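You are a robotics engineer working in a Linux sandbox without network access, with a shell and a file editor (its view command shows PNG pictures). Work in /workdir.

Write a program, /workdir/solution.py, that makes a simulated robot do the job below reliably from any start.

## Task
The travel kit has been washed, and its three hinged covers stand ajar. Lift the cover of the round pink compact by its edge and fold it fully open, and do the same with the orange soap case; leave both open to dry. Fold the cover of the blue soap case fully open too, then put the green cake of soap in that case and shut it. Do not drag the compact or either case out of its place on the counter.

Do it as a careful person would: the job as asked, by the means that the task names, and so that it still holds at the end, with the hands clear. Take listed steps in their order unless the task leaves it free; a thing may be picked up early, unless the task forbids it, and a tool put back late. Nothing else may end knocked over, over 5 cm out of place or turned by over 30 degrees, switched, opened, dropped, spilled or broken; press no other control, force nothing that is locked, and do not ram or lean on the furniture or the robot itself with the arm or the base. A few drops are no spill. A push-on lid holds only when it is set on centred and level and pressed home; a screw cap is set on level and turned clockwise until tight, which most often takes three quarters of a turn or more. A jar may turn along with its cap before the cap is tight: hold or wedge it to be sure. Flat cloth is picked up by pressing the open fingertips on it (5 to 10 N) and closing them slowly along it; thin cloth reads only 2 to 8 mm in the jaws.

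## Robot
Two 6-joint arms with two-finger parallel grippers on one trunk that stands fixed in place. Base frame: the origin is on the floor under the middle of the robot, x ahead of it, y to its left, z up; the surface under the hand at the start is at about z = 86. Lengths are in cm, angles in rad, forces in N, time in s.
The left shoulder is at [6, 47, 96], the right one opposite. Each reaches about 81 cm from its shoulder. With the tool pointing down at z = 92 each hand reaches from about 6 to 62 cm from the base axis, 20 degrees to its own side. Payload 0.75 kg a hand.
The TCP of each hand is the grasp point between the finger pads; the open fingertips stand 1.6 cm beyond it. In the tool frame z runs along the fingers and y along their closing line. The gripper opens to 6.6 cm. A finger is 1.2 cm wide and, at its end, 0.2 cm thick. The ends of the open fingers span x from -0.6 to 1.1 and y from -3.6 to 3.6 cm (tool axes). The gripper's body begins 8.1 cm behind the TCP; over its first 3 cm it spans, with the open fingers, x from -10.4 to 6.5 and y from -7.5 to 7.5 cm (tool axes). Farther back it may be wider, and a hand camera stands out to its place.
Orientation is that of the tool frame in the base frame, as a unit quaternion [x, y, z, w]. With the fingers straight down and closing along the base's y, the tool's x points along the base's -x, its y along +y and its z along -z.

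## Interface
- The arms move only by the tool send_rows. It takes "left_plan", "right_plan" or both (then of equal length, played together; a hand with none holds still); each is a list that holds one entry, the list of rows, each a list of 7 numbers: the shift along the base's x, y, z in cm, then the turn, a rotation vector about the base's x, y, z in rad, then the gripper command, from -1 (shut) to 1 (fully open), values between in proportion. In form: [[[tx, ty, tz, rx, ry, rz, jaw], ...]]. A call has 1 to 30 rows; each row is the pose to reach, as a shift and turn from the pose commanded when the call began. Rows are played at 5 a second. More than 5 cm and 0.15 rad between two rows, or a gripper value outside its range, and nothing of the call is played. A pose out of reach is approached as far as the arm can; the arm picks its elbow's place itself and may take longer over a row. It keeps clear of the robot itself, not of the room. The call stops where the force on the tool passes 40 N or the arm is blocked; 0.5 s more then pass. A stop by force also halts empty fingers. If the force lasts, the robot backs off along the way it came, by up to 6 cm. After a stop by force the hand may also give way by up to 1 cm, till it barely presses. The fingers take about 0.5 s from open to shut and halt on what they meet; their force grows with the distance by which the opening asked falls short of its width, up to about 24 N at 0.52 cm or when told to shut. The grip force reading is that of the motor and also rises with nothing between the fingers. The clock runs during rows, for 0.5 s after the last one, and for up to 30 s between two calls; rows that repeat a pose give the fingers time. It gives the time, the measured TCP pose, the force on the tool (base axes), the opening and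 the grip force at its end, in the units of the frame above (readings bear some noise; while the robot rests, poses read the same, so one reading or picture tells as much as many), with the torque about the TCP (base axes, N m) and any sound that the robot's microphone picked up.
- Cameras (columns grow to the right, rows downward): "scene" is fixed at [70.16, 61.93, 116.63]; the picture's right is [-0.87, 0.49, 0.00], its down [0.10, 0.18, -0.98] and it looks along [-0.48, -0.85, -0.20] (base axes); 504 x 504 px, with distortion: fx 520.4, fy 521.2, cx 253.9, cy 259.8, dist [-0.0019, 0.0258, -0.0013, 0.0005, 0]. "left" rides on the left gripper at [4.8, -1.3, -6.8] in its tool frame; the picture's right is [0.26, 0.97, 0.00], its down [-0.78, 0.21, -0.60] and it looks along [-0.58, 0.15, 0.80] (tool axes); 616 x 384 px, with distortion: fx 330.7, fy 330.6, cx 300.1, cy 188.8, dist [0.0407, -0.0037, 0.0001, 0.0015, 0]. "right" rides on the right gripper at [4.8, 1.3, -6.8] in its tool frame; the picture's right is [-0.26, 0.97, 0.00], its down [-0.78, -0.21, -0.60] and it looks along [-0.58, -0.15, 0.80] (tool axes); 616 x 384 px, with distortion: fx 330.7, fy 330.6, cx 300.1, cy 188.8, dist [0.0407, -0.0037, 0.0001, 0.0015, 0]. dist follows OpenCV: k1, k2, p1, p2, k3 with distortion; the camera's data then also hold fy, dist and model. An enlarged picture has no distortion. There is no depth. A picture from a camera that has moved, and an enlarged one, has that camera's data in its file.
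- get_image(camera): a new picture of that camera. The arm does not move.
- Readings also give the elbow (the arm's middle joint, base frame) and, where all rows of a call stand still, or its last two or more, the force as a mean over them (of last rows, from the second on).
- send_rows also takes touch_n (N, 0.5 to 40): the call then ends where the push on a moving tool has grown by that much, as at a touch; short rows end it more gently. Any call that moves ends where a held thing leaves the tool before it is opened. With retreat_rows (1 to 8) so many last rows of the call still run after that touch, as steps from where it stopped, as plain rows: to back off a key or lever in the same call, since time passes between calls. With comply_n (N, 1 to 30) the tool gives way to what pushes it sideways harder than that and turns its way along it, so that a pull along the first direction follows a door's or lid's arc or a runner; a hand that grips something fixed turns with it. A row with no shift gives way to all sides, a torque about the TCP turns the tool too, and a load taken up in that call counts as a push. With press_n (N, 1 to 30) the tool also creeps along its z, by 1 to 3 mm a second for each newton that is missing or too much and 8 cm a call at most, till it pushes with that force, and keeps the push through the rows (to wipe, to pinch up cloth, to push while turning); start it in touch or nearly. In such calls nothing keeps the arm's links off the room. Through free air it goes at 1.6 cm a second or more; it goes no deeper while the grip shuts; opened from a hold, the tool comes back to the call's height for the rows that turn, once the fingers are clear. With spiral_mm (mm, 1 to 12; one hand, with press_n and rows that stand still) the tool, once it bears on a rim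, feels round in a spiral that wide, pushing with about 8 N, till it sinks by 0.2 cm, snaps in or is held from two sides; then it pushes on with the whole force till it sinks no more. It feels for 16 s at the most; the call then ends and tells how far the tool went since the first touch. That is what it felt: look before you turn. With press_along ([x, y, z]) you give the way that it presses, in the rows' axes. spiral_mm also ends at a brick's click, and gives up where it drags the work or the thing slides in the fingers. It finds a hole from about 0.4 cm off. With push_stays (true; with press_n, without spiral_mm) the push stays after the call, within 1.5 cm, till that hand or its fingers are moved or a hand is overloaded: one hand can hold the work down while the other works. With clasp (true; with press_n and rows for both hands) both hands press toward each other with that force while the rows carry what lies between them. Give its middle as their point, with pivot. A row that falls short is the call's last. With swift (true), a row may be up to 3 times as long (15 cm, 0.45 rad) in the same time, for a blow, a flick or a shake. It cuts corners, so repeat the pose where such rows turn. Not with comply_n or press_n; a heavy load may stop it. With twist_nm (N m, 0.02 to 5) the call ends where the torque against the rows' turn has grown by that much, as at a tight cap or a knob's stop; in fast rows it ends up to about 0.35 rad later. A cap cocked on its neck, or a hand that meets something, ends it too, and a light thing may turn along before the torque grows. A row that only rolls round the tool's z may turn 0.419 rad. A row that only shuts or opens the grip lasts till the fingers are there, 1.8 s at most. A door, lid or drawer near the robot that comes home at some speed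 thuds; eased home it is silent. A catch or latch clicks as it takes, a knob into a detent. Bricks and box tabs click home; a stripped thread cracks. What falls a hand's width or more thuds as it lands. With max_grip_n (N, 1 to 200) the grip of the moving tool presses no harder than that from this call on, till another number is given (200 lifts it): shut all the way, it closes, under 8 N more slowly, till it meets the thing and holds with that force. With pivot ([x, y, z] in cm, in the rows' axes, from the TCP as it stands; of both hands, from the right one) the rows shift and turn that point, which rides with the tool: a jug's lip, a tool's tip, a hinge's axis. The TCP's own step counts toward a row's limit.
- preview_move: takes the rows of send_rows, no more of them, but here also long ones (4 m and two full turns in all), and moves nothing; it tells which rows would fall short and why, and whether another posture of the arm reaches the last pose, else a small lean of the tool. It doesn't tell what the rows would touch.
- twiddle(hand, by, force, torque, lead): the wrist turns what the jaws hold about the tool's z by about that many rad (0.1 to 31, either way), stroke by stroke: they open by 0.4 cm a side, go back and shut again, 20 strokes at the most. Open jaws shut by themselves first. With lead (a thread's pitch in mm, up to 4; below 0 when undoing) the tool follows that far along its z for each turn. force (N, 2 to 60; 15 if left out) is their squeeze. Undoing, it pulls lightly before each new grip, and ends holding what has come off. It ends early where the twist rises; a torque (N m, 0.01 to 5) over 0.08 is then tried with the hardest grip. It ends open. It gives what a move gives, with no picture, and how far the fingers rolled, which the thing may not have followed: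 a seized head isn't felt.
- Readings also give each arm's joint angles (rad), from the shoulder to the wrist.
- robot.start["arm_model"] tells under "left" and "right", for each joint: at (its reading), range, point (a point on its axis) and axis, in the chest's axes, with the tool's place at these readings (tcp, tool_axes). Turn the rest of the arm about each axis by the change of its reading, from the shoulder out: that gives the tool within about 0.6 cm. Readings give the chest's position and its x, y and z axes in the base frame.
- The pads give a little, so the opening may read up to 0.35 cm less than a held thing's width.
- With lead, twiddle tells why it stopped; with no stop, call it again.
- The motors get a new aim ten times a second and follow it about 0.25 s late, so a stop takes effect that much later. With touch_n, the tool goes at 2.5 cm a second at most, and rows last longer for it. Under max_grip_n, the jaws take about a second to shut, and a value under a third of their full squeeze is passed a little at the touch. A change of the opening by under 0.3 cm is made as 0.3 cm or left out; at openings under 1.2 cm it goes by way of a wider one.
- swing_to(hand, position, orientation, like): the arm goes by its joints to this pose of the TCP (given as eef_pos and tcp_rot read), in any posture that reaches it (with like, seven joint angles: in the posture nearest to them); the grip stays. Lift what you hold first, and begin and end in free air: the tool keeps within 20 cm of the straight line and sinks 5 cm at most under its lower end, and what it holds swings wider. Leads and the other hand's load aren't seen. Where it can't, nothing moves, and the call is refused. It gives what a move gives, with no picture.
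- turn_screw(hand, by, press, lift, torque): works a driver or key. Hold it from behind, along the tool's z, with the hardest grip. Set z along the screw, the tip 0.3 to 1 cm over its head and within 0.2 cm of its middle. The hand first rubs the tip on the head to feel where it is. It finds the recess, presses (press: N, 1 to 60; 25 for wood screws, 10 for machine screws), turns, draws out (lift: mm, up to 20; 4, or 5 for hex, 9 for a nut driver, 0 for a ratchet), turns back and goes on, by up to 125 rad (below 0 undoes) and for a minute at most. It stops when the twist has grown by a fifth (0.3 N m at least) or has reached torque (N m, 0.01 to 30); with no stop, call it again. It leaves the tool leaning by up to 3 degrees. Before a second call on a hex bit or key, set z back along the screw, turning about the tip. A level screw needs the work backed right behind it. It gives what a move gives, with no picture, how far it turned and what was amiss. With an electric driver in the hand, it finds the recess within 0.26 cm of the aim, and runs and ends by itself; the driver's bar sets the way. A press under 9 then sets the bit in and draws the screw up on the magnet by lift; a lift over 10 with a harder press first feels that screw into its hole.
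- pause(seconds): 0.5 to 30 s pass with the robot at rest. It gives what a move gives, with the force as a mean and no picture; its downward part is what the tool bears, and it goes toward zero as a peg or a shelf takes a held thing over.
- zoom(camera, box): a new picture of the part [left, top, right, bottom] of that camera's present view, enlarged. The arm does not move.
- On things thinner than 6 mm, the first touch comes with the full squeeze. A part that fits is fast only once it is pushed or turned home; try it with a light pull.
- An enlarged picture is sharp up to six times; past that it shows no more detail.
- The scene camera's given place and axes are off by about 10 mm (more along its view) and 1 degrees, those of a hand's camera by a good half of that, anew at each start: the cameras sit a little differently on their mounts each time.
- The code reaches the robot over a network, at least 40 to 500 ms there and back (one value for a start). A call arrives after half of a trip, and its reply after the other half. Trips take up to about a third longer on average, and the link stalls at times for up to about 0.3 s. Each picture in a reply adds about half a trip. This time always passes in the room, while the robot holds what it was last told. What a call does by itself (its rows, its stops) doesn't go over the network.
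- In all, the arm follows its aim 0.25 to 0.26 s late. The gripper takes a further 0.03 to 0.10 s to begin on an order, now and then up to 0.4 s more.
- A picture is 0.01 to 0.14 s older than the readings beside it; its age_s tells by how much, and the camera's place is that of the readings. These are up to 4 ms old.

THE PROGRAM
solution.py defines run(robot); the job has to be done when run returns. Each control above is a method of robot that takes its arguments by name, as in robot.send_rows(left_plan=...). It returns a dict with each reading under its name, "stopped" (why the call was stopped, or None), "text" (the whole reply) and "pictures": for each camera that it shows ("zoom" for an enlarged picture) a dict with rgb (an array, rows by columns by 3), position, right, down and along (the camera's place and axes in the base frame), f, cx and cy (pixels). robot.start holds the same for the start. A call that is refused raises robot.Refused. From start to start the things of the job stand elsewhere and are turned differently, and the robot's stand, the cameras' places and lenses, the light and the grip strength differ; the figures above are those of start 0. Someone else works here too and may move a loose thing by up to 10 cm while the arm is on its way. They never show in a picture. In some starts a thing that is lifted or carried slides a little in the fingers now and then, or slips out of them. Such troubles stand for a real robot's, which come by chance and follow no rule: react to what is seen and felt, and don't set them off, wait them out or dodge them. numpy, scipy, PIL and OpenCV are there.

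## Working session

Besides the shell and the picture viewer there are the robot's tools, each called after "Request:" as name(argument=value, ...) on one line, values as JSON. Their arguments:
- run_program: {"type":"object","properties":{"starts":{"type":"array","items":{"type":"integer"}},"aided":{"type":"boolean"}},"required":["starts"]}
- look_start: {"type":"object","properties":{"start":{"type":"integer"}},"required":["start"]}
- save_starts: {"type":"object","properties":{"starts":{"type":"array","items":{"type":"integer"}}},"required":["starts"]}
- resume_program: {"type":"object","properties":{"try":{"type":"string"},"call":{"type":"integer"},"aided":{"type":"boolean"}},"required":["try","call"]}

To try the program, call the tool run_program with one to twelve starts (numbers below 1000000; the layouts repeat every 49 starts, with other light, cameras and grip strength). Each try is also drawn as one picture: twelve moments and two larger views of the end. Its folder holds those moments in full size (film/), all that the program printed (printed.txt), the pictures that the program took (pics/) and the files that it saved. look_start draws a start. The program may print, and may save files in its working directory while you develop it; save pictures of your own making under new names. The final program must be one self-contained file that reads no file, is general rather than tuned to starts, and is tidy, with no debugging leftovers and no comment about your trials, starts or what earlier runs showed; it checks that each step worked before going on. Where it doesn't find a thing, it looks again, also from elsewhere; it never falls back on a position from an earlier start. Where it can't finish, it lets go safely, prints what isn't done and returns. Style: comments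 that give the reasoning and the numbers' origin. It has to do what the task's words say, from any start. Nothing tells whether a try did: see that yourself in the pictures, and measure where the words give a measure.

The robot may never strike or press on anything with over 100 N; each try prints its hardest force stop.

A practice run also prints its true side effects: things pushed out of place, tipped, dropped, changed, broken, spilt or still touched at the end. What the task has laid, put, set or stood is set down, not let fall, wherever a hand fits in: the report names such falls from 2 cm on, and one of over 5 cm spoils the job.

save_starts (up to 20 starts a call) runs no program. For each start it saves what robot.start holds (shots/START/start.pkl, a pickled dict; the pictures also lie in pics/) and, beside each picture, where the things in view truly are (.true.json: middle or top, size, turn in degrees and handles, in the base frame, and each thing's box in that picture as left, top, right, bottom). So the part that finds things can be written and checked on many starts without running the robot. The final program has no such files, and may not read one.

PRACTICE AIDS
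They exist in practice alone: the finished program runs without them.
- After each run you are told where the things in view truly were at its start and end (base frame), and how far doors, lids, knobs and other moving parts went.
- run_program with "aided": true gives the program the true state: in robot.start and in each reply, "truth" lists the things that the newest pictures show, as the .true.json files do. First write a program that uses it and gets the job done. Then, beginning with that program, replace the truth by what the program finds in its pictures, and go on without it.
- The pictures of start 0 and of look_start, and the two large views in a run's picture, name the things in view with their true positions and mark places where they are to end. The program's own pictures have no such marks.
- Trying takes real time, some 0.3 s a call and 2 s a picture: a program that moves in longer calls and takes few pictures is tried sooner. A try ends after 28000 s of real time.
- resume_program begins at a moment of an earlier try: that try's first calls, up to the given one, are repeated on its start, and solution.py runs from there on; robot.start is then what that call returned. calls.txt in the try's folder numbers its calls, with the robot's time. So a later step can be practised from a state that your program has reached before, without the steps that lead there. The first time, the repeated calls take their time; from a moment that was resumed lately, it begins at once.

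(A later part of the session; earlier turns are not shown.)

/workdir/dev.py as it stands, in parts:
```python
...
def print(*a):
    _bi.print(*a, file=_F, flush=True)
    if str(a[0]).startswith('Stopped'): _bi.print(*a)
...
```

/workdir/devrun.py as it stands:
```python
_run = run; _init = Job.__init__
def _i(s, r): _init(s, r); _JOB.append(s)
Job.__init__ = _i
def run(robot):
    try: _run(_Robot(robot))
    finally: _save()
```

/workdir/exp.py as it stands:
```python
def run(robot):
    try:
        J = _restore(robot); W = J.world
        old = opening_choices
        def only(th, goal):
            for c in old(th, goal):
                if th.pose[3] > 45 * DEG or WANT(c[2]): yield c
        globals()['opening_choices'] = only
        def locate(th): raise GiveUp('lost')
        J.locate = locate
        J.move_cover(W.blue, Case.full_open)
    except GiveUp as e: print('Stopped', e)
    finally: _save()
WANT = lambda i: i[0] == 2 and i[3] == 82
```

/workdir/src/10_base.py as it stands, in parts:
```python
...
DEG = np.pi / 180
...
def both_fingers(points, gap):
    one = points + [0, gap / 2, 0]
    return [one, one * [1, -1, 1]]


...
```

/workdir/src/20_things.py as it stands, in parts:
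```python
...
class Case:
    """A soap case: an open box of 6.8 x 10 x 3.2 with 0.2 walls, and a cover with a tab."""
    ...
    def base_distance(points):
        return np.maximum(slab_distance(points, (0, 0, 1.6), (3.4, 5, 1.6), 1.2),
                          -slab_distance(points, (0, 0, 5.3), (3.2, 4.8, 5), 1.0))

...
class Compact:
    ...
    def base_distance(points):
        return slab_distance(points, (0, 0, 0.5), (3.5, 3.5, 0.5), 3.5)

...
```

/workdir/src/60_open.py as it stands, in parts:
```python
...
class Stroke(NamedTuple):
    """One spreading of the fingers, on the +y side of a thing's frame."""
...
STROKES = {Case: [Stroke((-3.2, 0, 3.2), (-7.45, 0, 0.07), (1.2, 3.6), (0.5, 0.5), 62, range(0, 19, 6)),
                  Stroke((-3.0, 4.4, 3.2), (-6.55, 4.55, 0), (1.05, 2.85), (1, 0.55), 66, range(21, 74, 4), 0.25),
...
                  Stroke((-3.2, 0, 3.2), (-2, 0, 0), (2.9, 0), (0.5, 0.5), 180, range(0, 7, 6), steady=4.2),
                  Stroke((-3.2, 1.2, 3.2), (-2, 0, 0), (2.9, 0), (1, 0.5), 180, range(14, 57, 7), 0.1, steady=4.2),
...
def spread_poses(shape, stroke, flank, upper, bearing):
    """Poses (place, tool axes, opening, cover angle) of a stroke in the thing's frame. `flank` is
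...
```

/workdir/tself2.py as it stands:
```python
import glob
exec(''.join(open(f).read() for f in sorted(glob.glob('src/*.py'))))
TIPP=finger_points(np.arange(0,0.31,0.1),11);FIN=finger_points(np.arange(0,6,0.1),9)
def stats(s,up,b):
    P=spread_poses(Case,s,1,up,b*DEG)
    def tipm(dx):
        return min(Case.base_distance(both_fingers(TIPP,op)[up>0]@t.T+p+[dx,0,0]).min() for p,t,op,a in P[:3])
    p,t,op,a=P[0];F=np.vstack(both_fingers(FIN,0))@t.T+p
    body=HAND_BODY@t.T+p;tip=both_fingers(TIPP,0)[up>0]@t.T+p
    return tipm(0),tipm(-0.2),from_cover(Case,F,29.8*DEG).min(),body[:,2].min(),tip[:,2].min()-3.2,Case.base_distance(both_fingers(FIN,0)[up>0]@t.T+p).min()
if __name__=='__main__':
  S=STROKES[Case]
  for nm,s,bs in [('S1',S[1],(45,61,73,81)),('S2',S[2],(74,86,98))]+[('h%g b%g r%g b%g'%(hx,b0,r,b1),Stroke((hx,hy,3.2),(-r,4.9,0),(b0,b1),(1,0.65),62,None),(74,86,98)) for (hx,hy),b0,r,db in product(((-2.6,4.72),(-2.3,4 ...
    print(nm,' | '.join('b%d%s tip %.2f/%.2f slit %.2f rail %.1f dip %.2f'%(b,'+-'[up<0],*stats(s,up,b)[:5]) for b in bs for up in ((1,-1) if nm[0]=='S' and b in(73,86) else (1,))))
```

```bash
cd /workdir
cat > tself4.py <<'E'
from tself2 import *
for (hx,hy),b0,r,db in product(((-2.8,4.6),(-2.6,4.72)),(0.95,),(5.8,6.0,6.2),(1.2,1.45)):
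    s=Stroke((hx,hy,3.2),(-r,4.85,0),(b0,b0+db),(1,0.6),66,None)
    print(hx,b0,r,db,' | '.join('b%d tip %.2f slit %.2f rail %.1f'%(b,*np.array(stats(s,-1,b))[[0,2,3]]) for b in (53,61,69,77)))
print('S1',' | '.join('b%d tip %.2f slit %.2f rail %.1f'%(b,*np.array(stats(STROKES[Case][1],-1,b))[[0,2,3]]) for b in (53,61,69,77)))
for i,s in enumerate(STROKES[Case]):
  if i>4:
    out=[]
    for b in s.bearings:
        m=[min(Case.base_distance(both_fingers(TIPP,op)[up>0]@t.T+p).min() for p,t,op,a in spread_poses(Case,s,1,up,b*DEG)) for up in (1,-1)]
        out.append('b%d:%.2f/%.2f'%(b,*m))
    print('S%d'%i,*out)
E
timeout 550 python3 tself4.py; python3 tcontact.py 032_start145 106 122 2
```

```text
-2.8 0.95 5.8 1.2 b53 tip 0.38 slit 0.17 rail 4.1 | b61 tip 0.36 slit 0.26 rail 3.5 | b69 tip 0.32 slit 0.34 rail 2.9 | b77 tip 0.27 slit 0.41 rail 2.3
-2.8 0.95 5.8 1.45 b53 tip 0.34 slit 0.02 rail 4.9 | b61 tip 0.28 slit 0.11 rail 4.4 | b69 tip 0.27 slit 0.19 rail 3.8 | b77 tip 0.21 slit 0.25 rail 3.3
-2.8 0.95 6.0 1.2 b53 tip 0.37 slit 0.46 rail 3.4 | b61 tip 0.32 slit 0.54 rail 3.0 | b69 tip 0.29 slit 0.59 rail 2.7 | b77 tip 0.25 slit 0.63 rail 2.3
-2.8 0.95 6.0 1.45 b53 tip 0.33 slit 0.29 rail 4.1 | b61 tip 0.28 slit 0.36 rail 3.8 | b69 tip 0.22 slit 0.41 rail 3.4 | b77 tip 0.19 slit 0.44 rail 3.0
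-2.8 0.95 6.2 1.2 b53 tip 0.35 slit 0.74 rail 2.5 | b61 tip 0.31 slit 0.79 rail 2.2 | b69 tip 0.23 slit 0.80 rail 1.9 | b77 tip 0.20 slit 0.80 rail 1.6
-2.8 0.95 6.2 1.45 b53 tip 0.29 slit 0.54 rail 3.4 | b61 tip 0.23 slit 0.59 rail 3.1 | b69 tip 0.19 slit 0.60 rail 2.8 | b77 tip 0.16 slit 0.59 rail 2.5
-2.6 0.95 5.8 1.2 b53 tip 0.42 slit 0.27 rail 3.7 | b61 tip 0.35 slit 0.34 rail 3.4 | b69 tip 0.33 slit 0.40 rail 3.1 | b77 tip 0.27 slit 0.44 rail 2.8
-2.6 0.95 5.8 1.45 b53 tip 0.37 slit 0.09 rail 4.5 | b61 tip 0.31 slit 0.17 rail 4.2 | b69 tip 0.27 slit 0.22 rail 3.8 | b77 tip 0.22 slit 0.26 rail 3.5
-2.6 0.95 6.0 1.2 b53 tip 0.38 slit 0.55 rail 2.9 | b61 tip 0.33 slit 0.59 rail 2.7 | b69 tip 0.27 slit 0.62 rail 2.4 | b77 tip 0.23 slit 0.61 rail 2.2
-2.6 0.95 6.0 1.45 b53 tip 0.35 slit 0.34 rail 3.7 | b61 tip 0.26 slit 0.39 rail 3.5 | b69 tip 0.21 slit 0.41 rail 3.2 | b77 tip 0.17 slit 0.42 rail 2.9
-2.6 0.95 6.2 1.2 b53 tip 0.34 slit 0.81 rail 2.1 | b61 tip 0.27 slit 0.81 rail 1.9 | b69 tip 0.22 slit 0.78 rail 1.8 | b77 tip 0.18 slit 0.73 rail 1.6
-2.6 0.95 6.2 1.45 b53 tip 0.27 slit 0.58 rail 3.0 | b61 tip 0.23 slit 0.59 rail 2.8 | b69 tip 0.17 slit 0.57 rail 2.7 | b77 tip 0.12 slit 0.53 rail 2.5
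S1 b53 tip 0.14 slit 0.41 rail 3.9 | b61 tip 0.09 slit 0.39 rail 3.7 | b69 tip 0.05 slit 0.34 rail 3.5 | b77 tip 0.01 slit 0.27 rail 3.2
S5 b40:0.90/0.98 b47:0.96/0.86 b54:0.86/0.72 b61:0.73/0.59 b68:0.61/0.47 b75:0.49/0.35 b82:0.37/0.23 b89:0.26/0.16 b96:0.23/0.14 b103:0.22/0.18 b110:0.22/0.19 b117:0.25/0.21 b124:0.24/0.23
S6 b54:0.38/0.24 b61:0.27/0.13 b68:0.16/0.02 b75:0.06/-0.03 b82:0.01/-0.09 b89:-0.02/-0.08 b96:-0.03/-0.08 b103:-0.02/-0.05 b110:0.00/-0.03 b117:0.03/-0.00 b124:0.03/-0.00
S7 b89:0.66/0.59 b96:0.46/0.39 b103:0.26/0.18 b110:0.06/-0.02 b117:-0.07/-0.08 b124:-0.09/-0.10 b131:-0.09/-0.10
S8 b54:0.45/0.31 b61:0.36/0.22 b68:0.28/0.14 b75:0.21/0.13 b82:0.18/0.12 b89:0.19/0.11 b96:0.19/0.13 b103:0.20/0.15 b110:0.20/0.16
S9 b47:1.00/1.00 b54:1.00/1.00 b61:1.00/1.00
112 gap 0.0 a 60.7 yaw 0.0 ez -1 | low 0.47 [-0.86 -5.2   3.62] b0.00 s0.4 | up 1.01 [-5.73 -5.92 -0.41] b3.80 s0.0
113 gap 0.0 a 60.7 yaw 0.0 ez 5 | low -0.10 [-1.57 -4.9   3.08] b0.00 s1.0 | up 0.69 [-5.9  -5.58 -0.33] b4.40 s0.0
114 gap 0.0 a 60.7 yaw -1.0 ez 19 | low -0.10 [-1.36 -4.9   2.99] b0.05 s0.9 | up 0.60 [-5.85 -5.5  -0.29] b4.40 s0.0
115 gap 0.0 a 60.7 yaw -1.0 ez 11 | low -0.09 [-1.04 -4.91  3.07] b0.00 s0.4 | up 0.88 [-5.85 -5.77 -0.38] b4.40 s0.0
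117 gap 4.0 a 101.7 yaw 0.0 ez 5 | low -0.09 [-0.68 -4.91  3.04] b0.55 s0.2 | up -0.16 [-3.85 -4.81  0.16] b2.85 s0.0
118 gap 4.4 a 114.2 yaw 0.0 ez 6 | low -0.10 [-0.61 -4.9   3.02] b0.50 s0.1 | up -0.18 [-3.74 -4.79  0.18] b2.85 s0.0
119 gap 4.9 a 130.0 yaw 1.0 ez 7 | low -0.09 [-0.7  -4.89  3.07] b0.50 s0.1 | up -0.15 [-3.66 -4.82  0.15] b2.80 s0.0
120 gap 4.5 a 130.0 yaw 1.0 ez -1 | low 0.42 [-0.22 -4.41  3.62] b0.15 s0.0 | up 0.13 [-4.2  -5.03 -0.13] b2.95 s0.0
122 gap 0.0 a 130.0 yaw 1.0 ez -1 | low 3.40 [ 2.2  -6.73  6.13] b0.00 s0.0 | up 3.07 [-1.64 -6.62 -2.6 ] b0.00 s0.0
```

```bash
cd /workdir && ls && wc -l src/*.py && cat build.sh && cat src/60_open.py
```

```text
ba.py
ba2.py
build.sh
calib_fing.py
calib_shape.py
clutter.py
col.py
dev.py
devrun.py
ed.py
exp.py
exp_full.py
exp_var.py
fing.pkl
fing.py
geo.py
hist.py
kin.py
lay.py
layouts.pkl
lg.py
lib0.py
meas.pkl
mont.py
pics
plot.py
reach.py
runs
search.py
search2.py
search3.py
shape.pkl
shots
sm.py
solution.py
src
start0
summ.py
t1.py
t2.py
t3.py
t4.py
t5.py
t6.py
t7.py
t78.py
t8.py
talt.py
tc.py
tcol.py
tcontact.py
tcov.py
tcov2.py
tfam.py
tfind.py
tfind2.py
tforce.py
tj.py
tk.py
tlag.py
top.py
topt.py
tpath.py
tplan.py
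tq.py
troom.py
troom2.py
tsearch.py
tsearch2.py
tself.py
tself2.py
tself3.py
tself4.py
tshut.py
tshut2.py
tsoap.py
tsoap2.py
tstroke.py
tsunk.py
tv.py
tview.py
twhy.py
v
vis0.py
  159 src/10_base.py
  146 src/20_things.py
  258 src/30_vision.py
  206 src/40_world.py
  225 src/50_arm.py
   43 src/55_plan.py
  100 src/60_open.py
  139 src/62_soap.py
   61 src/64_shut.py
  288 src/70_job.py
 1625 total
#!/bin/bash
# ./build.sh exp [run call] : core + hooks + exp.py (+ state of that run at that call); ./build.sh dev : core + hooks ; ./build.sh : final
cd /workdir
case "$1" in
exp) cat src/*.py dev.py exp.py > solution.py
  [ -n "$2" ] && python3 -c "
import pickle,base64;print('_CALL=$3;_STATE=%r'%base64.b64encode(pickle.load(open('runs/$2/snap.pkl','rb'))[$3]))" >> solution.py;;
dev) cat src/*.py dev.py devrun.py > solution.py;;
*) cat src/*.py > solution.py;;
esac
python3 -m py_compile solution.py && rm -rf __pycache__


# ---------------------------------------------------------------- opening a cover
# The hinges are stiffer than the bases are heavy: a cover that is simply lifted tips its base.
# So one hand does both jobs. The shut fingers go in from the side; the lower one holds the base
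# down by its rim, and the upper one lifts the cover by its edge as they spread. The hand rolls
# so that neither finger slides on what it touches, for a sliding finger would drag the base.


class Stroke(NamedTuple):
    """One spreading of the fingers, on the +y side of a thing's frame."""
    held: tuple  # where the lower finger presses on the base
    lifted: tuple  # where the upper finger meets the cover's edge, from the hinge in the cover's frame
    backs: tuple  # how far behind their tips the two fingers touch
    across: tuple  # and where: 0.5 in their middle, 1 at their edge nearest the hinge
    until: float  # the greatest cover angle (degrees)
    bearings: range  # from where the hand may come (degrees): 0 is the front, 90 the side
    cost: float = 0  # for planning: strokes off the middle shift the base, and short levers need more force
    steady: float = 0  # up to this opening the hand does not roll
    overshoot: float = 0.3  # the fingers open this much past the hinge's stop, to cover errors of place


# A case takes two strokes: its slit is only wide enough at the front, and from there the fingers
# cannot spread all the way. The figures come from the shapes: the shut fingers pass the slit with
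# 3 mm to spare, and the gripper's wide rail stays as high over the counter as can be. From the
# front, the lower finger is braced against the wall, so the upper one may slide on the cover.
STROKES = {Case: [Stroke((-3.2, 0, 3.2), (-7.45, 0, 0.07), (1.2, 3.6), (0.5, 0.5), 62, range(0, 19, 6)),
                  Stroke((-3.0, 4.4, 3.2), (-6.55, 4.55, 0), (1.05, 2.85), (1, 0.55), 66, range(21, 74, 4), 0.25),
                  Stroke((-2.6, 4.72, 3.2), (-5.6, 4.9, 0), (0.85, 2.0), (1, 0.65), 66, range(70, 106, 4), 0.3),
                  Stroke((-3.2, 0, 3.2), (-2, 0, 0), (2.9, 0), (0.5, 0.5), 180, range(0, 7, 6), steady=4.2),
                  Stroke((-3.2, 1.2, 3.2), (-2, 0, 0), (2.9, 0), (1, 0.5), 180, range(14, 57, 7), 0.1, steady=4.2),
                  Stroke((-1.9, 4.8, 3.2), (-4.3, 5, 0), (1.4, 3.4), (1, 1), 180, range(40, 125, 7), 0.3),
                  Stroke((-2.1, 4.8, 3.2), (-4.7, 5, 0), (1.2, 4.2), (1, 1), 180, range(54, 125, 7), 0.3),
                  Stroke((0, 4.8, 3.2), (-5.4, 5, 0), (1.2, 4.2), (1, 1), 180, range(89, 132, 7), 1.0),
                  Stroke((-2.3, 4.8, 3.2), (-3.8, 5, 0), (1.4, 3.4), (1, 1), 180, range(54, 111, 7), 1.0),
                  Stroke((-2.3, 4.8, 3.2), (-3.6, 5, 0), (2.2, 3.2), (1, 1), 180, range(47, 62, 7), 1.0)],
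           Compact: [Stroke((-1.1, 2.15, 1.0), (-4.1, 3.45, 0), (0, 2.6), (1, 1), 180, range(32, 100, 6), overshoot=0)]}
HOLD_DOWN = 13  # N on the base; with half of that, the fingers' taper squeezes it out from between them


@cache
def spread_poses(shape, stroke, flank, upper, bearing):
    """Poses (place, tool axes, opening, cover angle) of a stroke in the thing's frame. `flank` is
    the side (+-y) that it works on and `upper` the finger (+-y) that lifts."""
    held = np.array(stroke.held) * [1, flank, 1]
    toward = np.array([-np.cos(bearing), flank * np.sin(bearing), 0.8])
    angles = np.arange(10, 170, 2) * DEG
    chords = np.array([shape.hinge + about_y(a) @ (np.array(stroke.lifted) * [1, flank, 1]) - held for a in angles])

    def contact(lifting, opening):
        high, low, _, outer = finger_section(stroke.backs[lifting])
        return np.array([(high + low) / 2 + (high - low) * (stroke.across[lifting] - 0.5) * upper * flank,
                         upper * (2 * lifting - 1) * (opening / 2 + outer), TIP - stroke.backs[lifting]])

    def pose(opening, angle):
        # The span between the fingers' contacts is the chord from the held place to the lifted one.
        span = contact(1, max(opening, stroke.steady)) - contact(0, max(opening, stroke.steady))
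        reached = np.interp(np.linalg.norm(span), np.linalg.norm(chords, axis=1), angles)
        chord = np.array([np.interp(reached, angles, part) for part in chords.T])
        tool = axes(chord, toward) @ axes(span, -UP).T
        angle = reached if opening > stroke.steady or not stroke.steady else angle
        place = held - tool @ contact(0, opening)
        # Where another part of the finger gets to the cover first, the cover is farther on.
        finger = both_fingers(FINGER, opening)[upper < 0] @ tool.T + place
        while angle < np.pi and from_cover(shape, finger, angle).min() < -0.05:
            angle += DEG
        return place, tool, opening, angle

    def poses(openings):
        found = [pose(0.0, 20 * DEG)]
        for opening in openings:
            found.append(pose(opening, found[-1][3]))
        return found

    # The gripper cannot step by under 0.3 cm, nor stop between shut and 1.2 cm.
    _, _, openings, results = zip(*poses(np.linspace(1.3, FULL_GAP, 15)))
    last = np.interp(min(stroke.until * DEG, shape.full_open), results, openings)
    last = min(last + stroke.overshoot * (stroke.until * DEG > shape.full_open), FULL_GAP)
    return poses(np.linspace(1.3, last, int((last - 1.3) / 0.36) + 1))


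def opening_choices(thing, goal):
    """Strokes that fit under the cover as it stands, each from its widest opening that leaves a
    good slit (or else from shut), with their cost."""
    def slit(place, tool, opening, angle):
        fingers = np.vstack(both_fingers(FINGER, opening)) @ tool.T + place
        return from_cover(thing.shape, fingers, thing.pose[3]).min() if angle < thing.pose[3] else 0.0

    for stroke in STROKES[thing.shape]:
        if stroke.until * DEG > thing.pose[3] + 15 * DEG:
            for flank, upper, bearing in product((1, -1), (1, -1), stroke.bearings):
                poses = spread_poses(thing.shape, stroke, flank, upper, bearing * DEG)
                if goal < thing.shape.full_open:
                    poses = poses[:3] + [pose for pose in poses[3:] if pose[3] < goal]
                while len(poses) > 3 and slit(*poses[1]) > 0.45:
                    poses = poses[1:]
                if slit(*poses[0]) > 0.15:
                    place, tool, _, angle = poses[-1]
                    yield (shortfall(slit(*poses[0]), 0.6) + stroke.cost,
                           [backed_off(poses[0]), *poses, backed_off((place, tool, 0.0, angle))], (STROKES[thing.shape].index(stroke), flank, upper, bearing))
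```

```bash
cd /workdir && cat src/70_job.py
```

```text
# ---------------------------------------------------------------- the job

NEAR_ENOUGH = 5 * DEG  # a cover's angle is measured to about 1.5 degrees
PRESS_FORCES = (9, 16, 23, 29, 35)  # N, tried in turn till the catch clicks; a catch takes up to about 25
SOAP_GRIP = 15  # N
ATTEMPTS = 8
# Spots to look at (ahead, and to the arm's own side), so that the counter within reach shows twice.
OVERVIEW = ((48, 28), (48, 12), (28, 0), (32, 20))


class Job:
    def __init__(self, robot):
        self.robot, self.world = robot, World()
        self.arms = [Arm(robot, self.world, side) for side in SIDES]
        self.working = None
        self.lookouts = {}  # for each thing, the arm and posture from which its cover was last measured

    def take(self, arm):
        """Let this arm work; the other one gets out of its way."""
        if self.working not in (None, arm):
            self.working.park()
        self.working = arm

    def overview(self, distance=44, swing=0.0):
        """Pictures of the counter from each hand."""
        views = []
        for arm in self.arms:
            self.take(arm)
            views += arm.views_of([(np.array([x, -SIDES[arm.side] * y, COUNTER]), distance, swing) for x, y in OVERVIEW])
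        return views

    def survey(self):
        """Calibrate the cameras and find all four things."""
        for arm in self.arms:
            arm.park()
        views = self.overview()
        for side in SIDES:
            any(self.world.learn_mount(view) for view in views if view.side == side)
        for thing in self.world.things:
            for swing in (0.5, -0.5, None):
                if self.world.find(views, thing):
                    break
                if swing is None:
                    raise GiveUp(f"{thing.name} is nowhere to be seen")
                views += self.overview(38, swing)

    def locate(self, thing):
        """Look for a thing afresh: round its last place, then all over the counter."""
        views, last = [], thing.frame()[0]
        for arm in sorted(self.arms, key=lambda arm: arm is not self.working):
            self.take(arm)
            views += arm.views_of([(last, 40, 0), (last, 33, 0.5), (last, 33, -0.5)])
            if self.world.find(views, thing):
                return
        if not self.world.find(views + self.overview(), thing):
            raise GiveUp(f"{thing.name} is nowhere to be seen")

    def measure(self, arm, thing, lookout, touched=False):
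        """Measure a thing from close by. Tells whether it is about as it was believed to be. Once it
        was touched, its cover may stand at any angle."""
        believed = thing.pose
        self.take(arm)
        arm.travel(lookout)
        arm.set_opening(FULL_GAP)
        self.view = arm.look()
        if (touched or not self.world.track(self.view, thing, GOOD_FIT)) and not self.world.find([self.view], thing):
            self.locate(thing)
            self.take(arm)
            arm.travel(lookout)
        return np.all(np.abs(thing.pose - believed) < [1.5, 1.5, 6 * DEG, 2.5 * DEG])

    def reach_for(self, arm, thing, lookout, poses):
        """Measure a thing and bring the hand to the first of these poses in its frame. Tells whether
        the thing is still there, so that the hand may go on."""
        for _ in range(2):
            if not self.measure(arm, thing, lookout):
                return False
            place, tool, opening, _ = thing.placed(poses)[0]
            arm.set_opening(opening)
            arm.travel(arm.joints(place, tool), pace=2)
            # This closest picture counts most. If the fingers hide too much, a second look from
            # the lookout has to do for showing that nobody moved the thing.
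            self.world.loosen(thing, NEW_SPREAD / 12)
            if self.world.track(arm.look(), thing, least_seen=0.15):
                break
        return True

    def spread(self, arm, poses):
        """Put the fingers in under a cover and spread them."""
        place, tool, _, _ = poses[1]
        arm.line(place - 1.5 * tool[:, 2] + 0.15 * UP, tool)
        arm.settle()
        arm.line(place + 0.15 * UP, tool, pace=0.7)
        sunk = 0.2  # what finger and rim give under the load; the readings correct it
        for _ in range(2):
            arm.follow([arm.leaning(place - sunk * UP, tool, HOLD_DOWN)], pace=1.5, touching=True)
            sunk = place[2] - arm.pose()[0][2]
        print('sunk %.2f' % sunk)
        if sunk > 0.9:
            raise Blocked("the lower finger does not meet the base")
        # The fingers step half-way through each step of the hand. Joints stick and jump in a
        # pause, so only the last steps go singly, to feel for the hinge's stop.
        steps = [(arm.leaning(place - sunk * UP, tool, HOLD_DOWN), opening) for place, tool, opening, _ in poses[1:-1]]
        path = between([q for q, _ in steps], parts=2)
        openings = np.repeat([opening for _, opening in steps], 2)[1:-1].tolist()
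        done = 0
        for step in range(max(len(steps) - 3, 1), len(steps)):
            arm.follow(path[done:2 * step], openings=openings[done:2 * step], touching=True)
            done, (place, tool, opening, _) = 2 * step, poses[step + 1]
            if arm.gap < opening - 0.25:
                break
        # The lower finger lets go of the base before the fingers shut, or it would drag it along.
        arm.follow([arm.joints(place + (0.1 - sunk) * UP, tool)], openings=[arm.gap - 0.4], touching=True)
        arm.set_opening(0)
        arm.line(place + 0.1 * UP - APPROACH * tool[:, 2], tool)

    def push(self, arm, poses):
        """Push a cover toward shut, and press it home if it gets there."""
        _, (place, tool, _, _), *stroke, clear, away = poses
        arm.line(place, tool)
        arm.clicked = False
        arm.follow([arm.joints(place, tool) for place, tool, _, _ in stroke], pace=0.5, touching=True)
        place, _, _, angle = stroke[-1]
        for force in PRESS_FORCES if angle == 0 else ():
            arm.follow([arm.leaning(place - 0.2 * UP, tool, force)], pace=0.5, hold=2, touching=True)
            if arm.clicked:
                break
        arm.line(*clear[:2], pace=0.7)
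        arm.line(*away[:2])

    def stands_at(self, thing, goal):
        if goal:  # only a stroke against the hinge's stop ends at an exact angle
            return thing.pose[3] > goal - (NEAR_ENOUGH if goal == thing.shape.full_open else 15 * DEG)
        # A cover that only rests on its catch stands 2.5 degrees open: the click tells better.
        return thing.pose[3] < (NEAR_ENOUGH if any(arm.clicked for arm in self.arms) else 1 * DEG)

    def move_cover(self, thing, goal):
        """Work on a cover, stroke by stroke, till it is seen to stand at this angle."""
        for _ in range(ATTEMPTS):
            if self.stands_at(thing, goal):
                return
            choices = opening_choices(thing, goal) if goal else islice(shutting_choices(self.arms, thing), 300)
            arm, lookout, poses, info = best_plan(self.arms, thing, choices)
            self.lookouts[thing] = arm, lookout
            print('plan', thing.name[4:], arm.side, np.round(info, 2))
            if self.reach_for(arm, thing, lookout, poses):
                try:
                    (self.spread if goal else self.push)(arm, thing.placed(poses))
                except Blocked:
                    arm.withdraw(0)
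                self.world.reset(thing, [*thing.pose[:3], min(poses[-1][3], thing.shape.full_open)])
                self.measure(arm, thing, lookout, touched=True)
        if not self.stands_at(thing, goal):
            raise GiveUp(f"the cover of {thing.name} stays at {thing.pose[3] / DEG:.0f} degrees")

    def open_cover(self, thing):
        """Fold a cover fully open, or for now as far as it keeps out of the blue cover's way."""
        self.move_cover(thing, self.world.free_angle(thing))

    def leave_open(self):
        """Make sure that the two covers stand fully open in the end."""
        for thing in self.world.things[:2]:
            if thing in self.lookouts:
                arm, lookout = self.lookouts[thing]
                self.world.loosen(thing, NEW_SPREAD / 5)
                self.measure(arm, thing, lookout)
            self.move_cover(thing, thing.shape.full_open)

    def soap_in_hand(self, arm, grip):
        """Where the soap truly sits in the hand (the TCP's pose in its frame), from a picture."""
        view, (place, tool) = arm.look(), arm.pose()
        heading = tool @ grip[1].T
        spread = np.zeros((7, 7))
        spread[:3, :3] = tool @ np.diag([0.7, 0.15, 0.5]) ** 2 @ tool.T
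        spread[3:6, 3:6] = tool @ np.diag(np.array([3, 8, 2]) * DEG) ** 2 @ tool.T
        spread[6, 6] = 1
        origin = place - heading @ grip[0]
        fit = Fit(view, self.world.soap, origin, heading, 0, spread)
        _inhand(self, arm, view, fit, origin, heading, tool)
        heading = turn(fit.change[3:6]) @ heading
        return (place - origin - fit.change[:3]) @ heading, heading.T @ tool

    def carry(self, carry):
        """From just before the soap: take it, carry it low to its target and set it down."""
        arm, grip = carry.arm, tips_at(GRIP_HEIGHT, carry.take)
        (place, tool), = self.world.soap.placed([grip])
        arm.line(place - 2 * tool[:, 2], tool)
        arm.settle()
        arm.line(place, tool, pace=0.7)
        arm.settle()
        arm.set_opening(0, max_grip_n=SOAP_GRIP)
        if not 4.6 < arm.gap < 5.6:
            raise Blocked("the fingers did not close on the soap's width")
        soap = (Soap.base - grip[0]) @ grip[1]
        start = raised(place, tool, soap)
        route = carry_route(arm, start, raised(*release_pose(carry.target, soap, carry.leave), soap), soap)
        if route is None:
            raise Blocked("there is no way for the soap")
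        arm.line(*start)
        arm.follow(route, pace=2)
        grip = self.soap_in_hand(arm, grip)
        place, tool = release_pose(carry.target, (Soap.base - grip[0]) @ grip[1], carry.leave)
        arm.line(place + UP, tool, pace=0.7)
        arm.settle()
        if carry.target.shape is Case:
            self.let_into_case(arm, place, tool)
        else:
            arm.line(place, tool, pace=0.5)
        arm.withdraw(FULL_GAP)

    def let_into_case(self, arm, place, tool):
        """Let the soap go as low in the case as the fingers can open. Fingers that bear on the walls
        would lift the case, so they close a little again before they rise."""
        for higher in (0, 0.35, 0.7, 1.2):
            arm.line(place + higher * UP, tool, pace=0.5)
            arm.set_opening(RELEASE_GAP)
            let_go = arm.gap > RELEASE_GAP - 0.1
            arm.set_opening(arm.gap - 0.4)
            if let_go:
                arm.line(place + (higher + 2) * UP, tool)
                arm.set_opening(FULL_GAP)
                if arm.gap > FULL_GAP - 0.2:
                    return

    def move_soap(self, into_case, slack=1.2):
        """One try at carrying the soap. Tells whether it is then seen in the case."""
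        soap, blue = self.world.soap, self.world.blue
        carry, lookout = plan_soap(self.world, self.arms, into_case, slack)
        arm, grip = carry.arm, backed_off((*tips_at(GRIP_HEIGHT, carry.take), FULL_GAP, 0))
        print('plan soap', arm.side, 'cost %.2f' % carry.cost, 'direct' if carry.target is blue else carry.target.pose[:2])
        beside = arm.lookout(carry.target, arm.joints(*carry.target.placed([backed_off(tips_at(3, carry.leave))])[0]))[1]
        if carry.target is blue and not self.measure(arm, blue, beside):
            return False
        if not self.reach_for(arm, soap, lookout, [grip]):
            return False
        try:
            self.carry(carry)
            self.world.reset(soap, [*carry.target.pose[:3], 0])
        except Blocked as stop:
            print('carry', stop)
            self.world.reset(soap, [*arm.pose()[0][:2], *soap.pose[2:]])
            arm.withdraw(FULL_GAP)
        if carry.target is blue:
            self.measure(arm, blue, beside, touched=True)
            within, around = self.world.soap_in_case(self.view)
            print('soap in case %.2f %.3f' % (within, around))
            if within > 0.15:
                return True
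        self.locate(soap)
        return False

    def open_blue(self):
        """Fold the blue cover open. Where it would come to hang over the soap, that is moved away first."""
        def awkwardness():
            return min(cheapest(holds(arm, self.world.soap)) for arm in self.arms)

        for _ in range(ATTEMPTS):
            now = awkwardness()
            with self.world.blue_open():
                if awkwardness() <= now + 2:
                    break
            self.move_soap(into_case=False)
        self.move_cover(self.world.blue, Case.full_open)

    def put_soap_in(self):
        if not any(self.move_soap(True, 1.2 + 0.6 * attempt) for attempt in range(ATTEMPTS)):
            raise GiveUp("the soap does not get into the case")


def run(robot):
    job = Job(robot)
    world = job.world
    steps = [("finding the things", job.survey),
             ("opening the compact", partial(job.open_cover, world.compact)),
             ("opening the orange case", partial(job.open_cover, world.orange)),
             ("opening the blue case", job.open_blue),
             ("putting the soap in", job.put_soap_in),
             ("shutting the blue case", partial(job.move_cover, world.blue, 0)),
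             ("checking the open covers", job.leave_open)]
    try:
        while steps:
            steps[0][1]()
            steps.pop(0)
    except (GiveUp, Blocked, robot.Refused) as trouble:
        print(f"Stopped: {trouble}. Not done: {', '.join(name for name, _ in steps)}.")
    job.working.park()
```

```bash
cd /workdir && cat src/10_base.py src/20_things.py
```

```text
import re
from contextlib import contextmanager
from copy import copy
from functools import cache, partial
from itertools import islice, product
from typing import NamedTuple

import cv2
import numpy as np
from scipy.ndimage import map_coordinates
from scipy.spatial.transform import Rotation

DEG = np.pi / 180
UP = np.array([0.0, 0.0, 1.0])
COUNTER = 86.0  # height of the counter, from the robot's description
SIDES = {"left": -1, "right": 1}


class GiveUp(Exception):
    """A step cannot be done."""


def turn(vector):
    return cv2.Rodrigues(np.asarray(vector, float))[0]


def turn_vector(matrix):
    return Rotation.from_matrix(matrix).as_rotvec()


def about_y(angle):
    c, s = np.cos(angle), np.sin(angle)
    return np.array([[c, 0, s], [0, 1, 0], [-s, 0, c]])


def about_z(angle):
    c, s = np.cos(angle), np.sin(angle)
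    return np.array([[c, -s, 0], [s, c, 0], [0, 0, 1]])


def unit(vector):
    return vector / np.linalg.norm(vector)


def axes(first, second):
    """A right-handed frame along `first`, its second axis as near to `second` as can be."""
    first = unit(first)
    second = unit(second - first * (second @ first))
    return np.c_[first, second, np.cross(first, second)]


def wrap(angle):
    return (angle + np.pi) % (2 * np.pi) - np.pi


def shortfall(value, wanted):
    """A planning cost: 0 where a margin is as large as wanted, 1 where there is none."""
    return max(0.0, 1 - value / wanted) ** 2


# ---------------------------------------------------------------- arm and hand geometry
# Link lengths and joint ranges are those of robot.start["arm_model"]; the upper arm has a
# 6 cm crank at the elbow. Joints: waist, shoulder, elbow, forearm roll, wrist pitch, tool roll.

UPPER_ARM, FOREARM, WRIST_TO_TCP, CRANK = 30.594, 30.0, 19.97, np.arctan2(6, 30)
# The ranges are narrowed so that the arm is never quite stretched and the wrist never straight:
# the robot's own solver then has one posture to choose from.
JOINT_LOW = np.array([-2.9, -1.7, CRANK + 0.22, -2.95, 0.22, -2.95])
JOINT_HIGH = np.array([2.9, 1.17, 2.95, 2.95, 2.12, 2.95])


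def shoulder(side):
    return np.array([6.0, -47.0 * SIDES[side], 96.0])


def forward(side, q):
    """Place and axes of the TCP at these joint angles."""
    s = SIDES[side]
    waist = about_z(s * q[0])
    forearm = waist @ about_y(q[1] + q[2])
    tool = forearm @ about_z(s * q[3]) @ about_y(q[4]) @ about_z(s * q[5])
    elbow = shoulder(side) + UPPER_ARM * (waist @ about_y(q[1] + CRANK))[:, 2]
    return elbow + FOREARM * forearm[:, 2] + WRIST_TO_TCP * tool[:, 2], tool


def inverse(side, place, tool):
    """Joint angles for a TCP pose, elbow up. Out of reach, the elbow comes out below its range."""
    s = SIDES[side]
    wrist = place - WRIST_TO_TCP * tool[:, 2] - shoulder(side)
    heading = np.arctan2(wrist[1], wrist[0])
    cosine = (wrist @ wrist - UPPER_ARM ** 2 - FOREARM ** 2) / (2 * UPPER_ARM * FOREARM)
    bend = np.arccos(np.clip(cosine, -1, 1))
    lean = (np.arctan2(np.hypot(*wrist[:2]), wrist[2])
            - np.arctan2(FOREARM * np.sin(bend), UPPER_ARM + FOREARM * np.cos(bend)))
    m = (about_z(heading) @ about_y(lean + bend)).T @ tool
    return np.array([s * heading, lean - CRANK, bend + CRANK, s * np.arctan2(m[1, 2], m[0, 2]),
                     np.arccos(np.clip(m[2, 2], -1, 1)), s * np.arctan2(m[2, 1], -m[2, 0])])


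def joint_margin(q):
    """How far (rad) these postures stay inside the joint ranges; below 0 they are unusable."""
    return min(np.min(q - JOINT_LOW), np.min(JOINT_HIGH - q))


def posture_cost(q):
    """The planning cost of these postures. With its elbow bent by under 0.65 rad, an arm reads
    its joints' friction as up to 40 N, which sets off the force stop."""
    margin, bend = joint_margin(q), np.min(q[..., 2]) - CRANK
    return shortfall(margin, 0.25) + 30 * shortfall(bend, 0.85) + shortfall(bend, 1.3) if margin > 0 else np.inf


FULL_GAP, TIP = 6.6, 1.6  # widest opening; fingertips beyond the TCP


def finger_section(back):
    """A finger's cross-section `back` cm behind its tip, as measured in pictures of the hand:
    its two edges along the tool's x, and its inner and outer face beyond half the opening."""
    return (np.minimum(0.69 + 0.28 * back, 2.95), -np.minimum(0.3 + 0.36 * back, 2.8),
            0.02 + 0.095 * np.minimum(back, 4.6), np.minimum(0.15 + 0.47 * back, 2.65))


def finger_points(backs, across):
    high, low, inner, outer = finger_section(backs)
    return np.vstack([np.c_[low + (high - low) * share, face, TIP - backs]
                      for share in np.linspace(0, 1, across) for face in (inner, outer)])


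def block_points(x0, x1, half_y, back0, back1):
    """Points on a block: close together on its edges, lest a thin cover pass between them."""
    spans = ((x0, x1), (-half_y, half_y), (TIP - back1, TIP - back0))

    def grid(*steps):
        lines = [np.linspace(a, b, int((b - a) / step) + 2) for (a, b), step in zip(spans, steps)]
        return np.stack(np.meshgrid(*lines), -1).reshape(-1, 3)

    return np.unique(np.vstack([grid(*np.roll(steps, k)) for steps in ((0.6, 99, 99), (1.5, 1.5, 99)) for k in range(3)]), axis=0)


FINGER = finger_points(np.r_[np.arange(0, 5, 0.35), 5.5:9.5:1.0], 3)
# Behind the fingers: their rail, the motor and wrist, and a camera housing to either side.
HAND_BODY = np.vstack([block_points(-2, 2, 7.5, 9.4, 12), block_points(-3.7, 3.2, 3.5, 12, 23),
                       block_points(2, 6.5, 2.8, 9.4, 11.8), block_points(-11, -3.7, 2.3, 11.2, 15)])
FOREARM_END = np.array(list(product((-3, 3), (-3, 0, 3), range(-18, 1, 3))))  # along z up to the wrist


def both_fingers(points, gap):
    one = points + [0, gap / 2, 0]
    return [one, one * [1, -1, 1]]


def hand_points(gap):
    return np.vstack([*both_fingers(FINGER, gap), HAND_BODY])


def camera_mount(side):
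    """The hand camera's nominal place and axes (right, down, along) in the tool frame."""
    s = SIDES[side]
    return (np.array([4.753, 1.263 * s, -6.82]),
            axes(np.array([-0.2561 * s, 0.9666, 0.0]), np.array([-0.7755, -0.2055 * s, -0.597])))


# ---------------------------------------------------------------- the things
# A thing's frame has its origin under its middle on the counter, x toward the hinge (across the
# soap) and y along the hinge (along the soap). Sizes are measured from outlines in pictures.

def ring(half_x, half_y, radius, z):
    """A rectangle with round corners at height z."""
    angle = np.repeat(np.arange(4), 6) * np.pi / 2 + np.tile(np.linspace(0, np.pi / 2, 6), 4)
    corner = np.repeat([[1, 1], [-1, 1], [-1, -1], [1, -1]], 6, 0) * [half_x - radius, half_y - radius]
    return np.c_[corner + radius * np.c_[np.cos(angle), np.sin(angle)], np.full(24, z)]


def slab(half_x, half_y, radius, z0, z1, lower_edge=0.0, upper_edge=0.0):
    """Corner points of a rounded block; its lower and upper edges are rounded by the given radii."""
    rings = []
    for edge, z, inward in ((lower_edge, z0, 1), (upper_edge, z1, -1)):
        for angle in (0, np.pi / 4, np.pi / 2) if edge else (0,):
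            inset = edge * (1 - np.sin(angle))
            rings.append(ring(half_x - inset, half_y - inset, max(radius - inset, 0.01),
                              z + inward * edge * (1 - np.cos(angle))))
    return np.vstack(rings)


def disc(radius, z0, z1):
    angle = np.arange(32) * np.pi / 16
    return np.vstack([np.c_[radius * np.cos(angle), radius * np.sin(angle), np.full(32, z)] for z in (z0, z1)])


def pillow():
    def squarish(degrees, power):
        circle = np.c_[np.cos(degrees * DEG), np.sin(degrees * DEG)]
        return np.sign(circle) * np.abs(circle) ** (2 / power)

    outline = squarish(np.arange(0, 360, 15), 2.8) * [2.63, 4.03]
    return np.vstack([np.c_[outline * scale, np.full(24, 1.3 + 1.33 * height)]
                      for scale, height in squarish(np.arange(-75, 76, 25), 4.2)])


def box_distance(points, middle, half):
    beyond = np.abs(points - middle) - half
    return np.linalg.norm(np.maximum(beyond, 0), axis=-1) + np.minimum(beyond.max(-1), 0)


def slab_distance(points, middle, half, radius):
    """Signed distance from a block whose upright edges are rounded."""
    offset = points - middle
    aside = box_distance(offset[:, :2], 0, np.array(half[:2]) - radius)
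    return box_distance(np.c_[np.maximum(aside, 0), offset[:, 2]], 0, (radius, half[2]))


class Case:
    """A soap case: an open box of 6.8 x 10 x 3.2 with 0.2 walls, and a cover with a tab."""
    hinge, least_open, full_open = np.array([3.4, 0, 3.3]), 0.0, 130 * DEG
    base = slab(3.4, 5, 1.23, 0.13, 3.12, lower_edge=0.48)
    cover = [slab(3.4, 5, 1.21, 0, 1.12, 0.52, 0.52) - [3.35, 0, 0], slab(0.5, 1.21, 0.1, 0.12, 0.4) - [6.85, 0, 0]]

    @staticmethod
    def base_distance(points):
        return np.maximum(slab_distance(points, (0, 0, 1.6), (3.4, 5, 1.6), 1.2),
                          -slab_distance(points, (0, 0, 5.3), (3.2, 4.8, 5), 1.0))

    @staticmethod
    def cover_distance(points):
        return np.minimum(slab_distance(points, (-3.4, 0, 0.55), (3.4, 5, 0.55), 1.2),
                          box_distance(points, (-7.0, 0, 0.27), (0.45, 1.2, 0.2)))


class Compact:
    """The compact: two discs of 7 cm across, with powder in the lower one. It stands ajar, and is
    never taken to be shut, for its base alone has that outline too."""
    hinge, least_open, full_open = np.array([3.5, 0, 1.1]), 32 * DEG, 125 * DEG
    base = disc(3.48, 0.05, 1.0)
    cover = [disc(3.43, 0, 0.56) - [3.45, 0, 0]]
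    powder = disc(2.79, 1.0, 1.02)

    @staticmethod
    def base_distance(points):
        return slab_distance(points, (0, 0, 0.5), (3.5, 3.5, 0.5), 3.5)

    @staticmethod
    def cover_distance(points):
        return slab_distance(points, (-3.5, 0, 0.3), (3.5, 3.5, 0.3), 3.5)


class Soap:
    """The cake of soap: a pillow of 5.2 x 8 x 2.6."""
    hinge, least_open, full_open = np.zeros(3), 0.0, 0.0
    base, cover = pillow(), []

    @staticmethod
    def base_distance(points):
        return box_distance(points, (0, 0, 1.3), (1.8, 3.2, 0.5)) - 0.8


def from_cover(shape, points, angle):
    """Signed distance of points in a thing's frame from its cover at this angle."""
    return shape.cover_distance((points - shape.hinge) @ about_y(angle))


class Colour(NamedTuple):
    """Hue (degrees), its width and the least saturation, from pictures under many lights."""
    hue: float
    width: float
    saturation: float


PINK, BEIGE, ORANGE = Colour(338, 22, 0.05), Colour(28, 14, 0.10), Colour(27, 16, 0.20)
BLUE, GREEN = Colour(221, 16, 0.20), Colour(142, 19, 0.10)


class Thing:
    """A thing of the job. Its pose is (x, y, heading of its frame, angle of its cover)."""

    def __init__(self, name, shape, colour):
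        self.name, self.shape, self.colour = name, shape, colour
        self.pose = None

    def frame(self, pose=None):
        x, y, heading, _ = self.pose if pose is None else pose
        return np.array([x, y, COUNTER]), about_z(heading)

    @contextmanager
    def supposed_at(self, pose):
        """Suppose the thing to have another pose, for planning ahead."""
        self.pose, known = pose, self.pose
        yield
        self.pose = known

    def solids(self, angle):
        """The convex parts in the thing's frame, the base first."""
        return [self.shape.base] + [part @ about_y(angle).T + self.shape.hinge for part in self.shape.cover]

    def placed(self, poses):
        """Tool poses (place, axes, ...) in the thing's frame, taken to the base frame."""
        origin, heading = self.frame()
        return [(origin + heading @ place, heading @ tool, *rest) for place, tool, *rest in poses]

    def distance(self, points):
        """Signed distance of points in the base frame from the thing."""
        origin, heading = self.frame()
        local = (points - origin) @ heading
        distance = self.shape.base_distance(local)
        if self.shape.cover:
            distance = np.minimum(distance, from_cover(self.shape, local, self.pose[3]))
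        return distance
```

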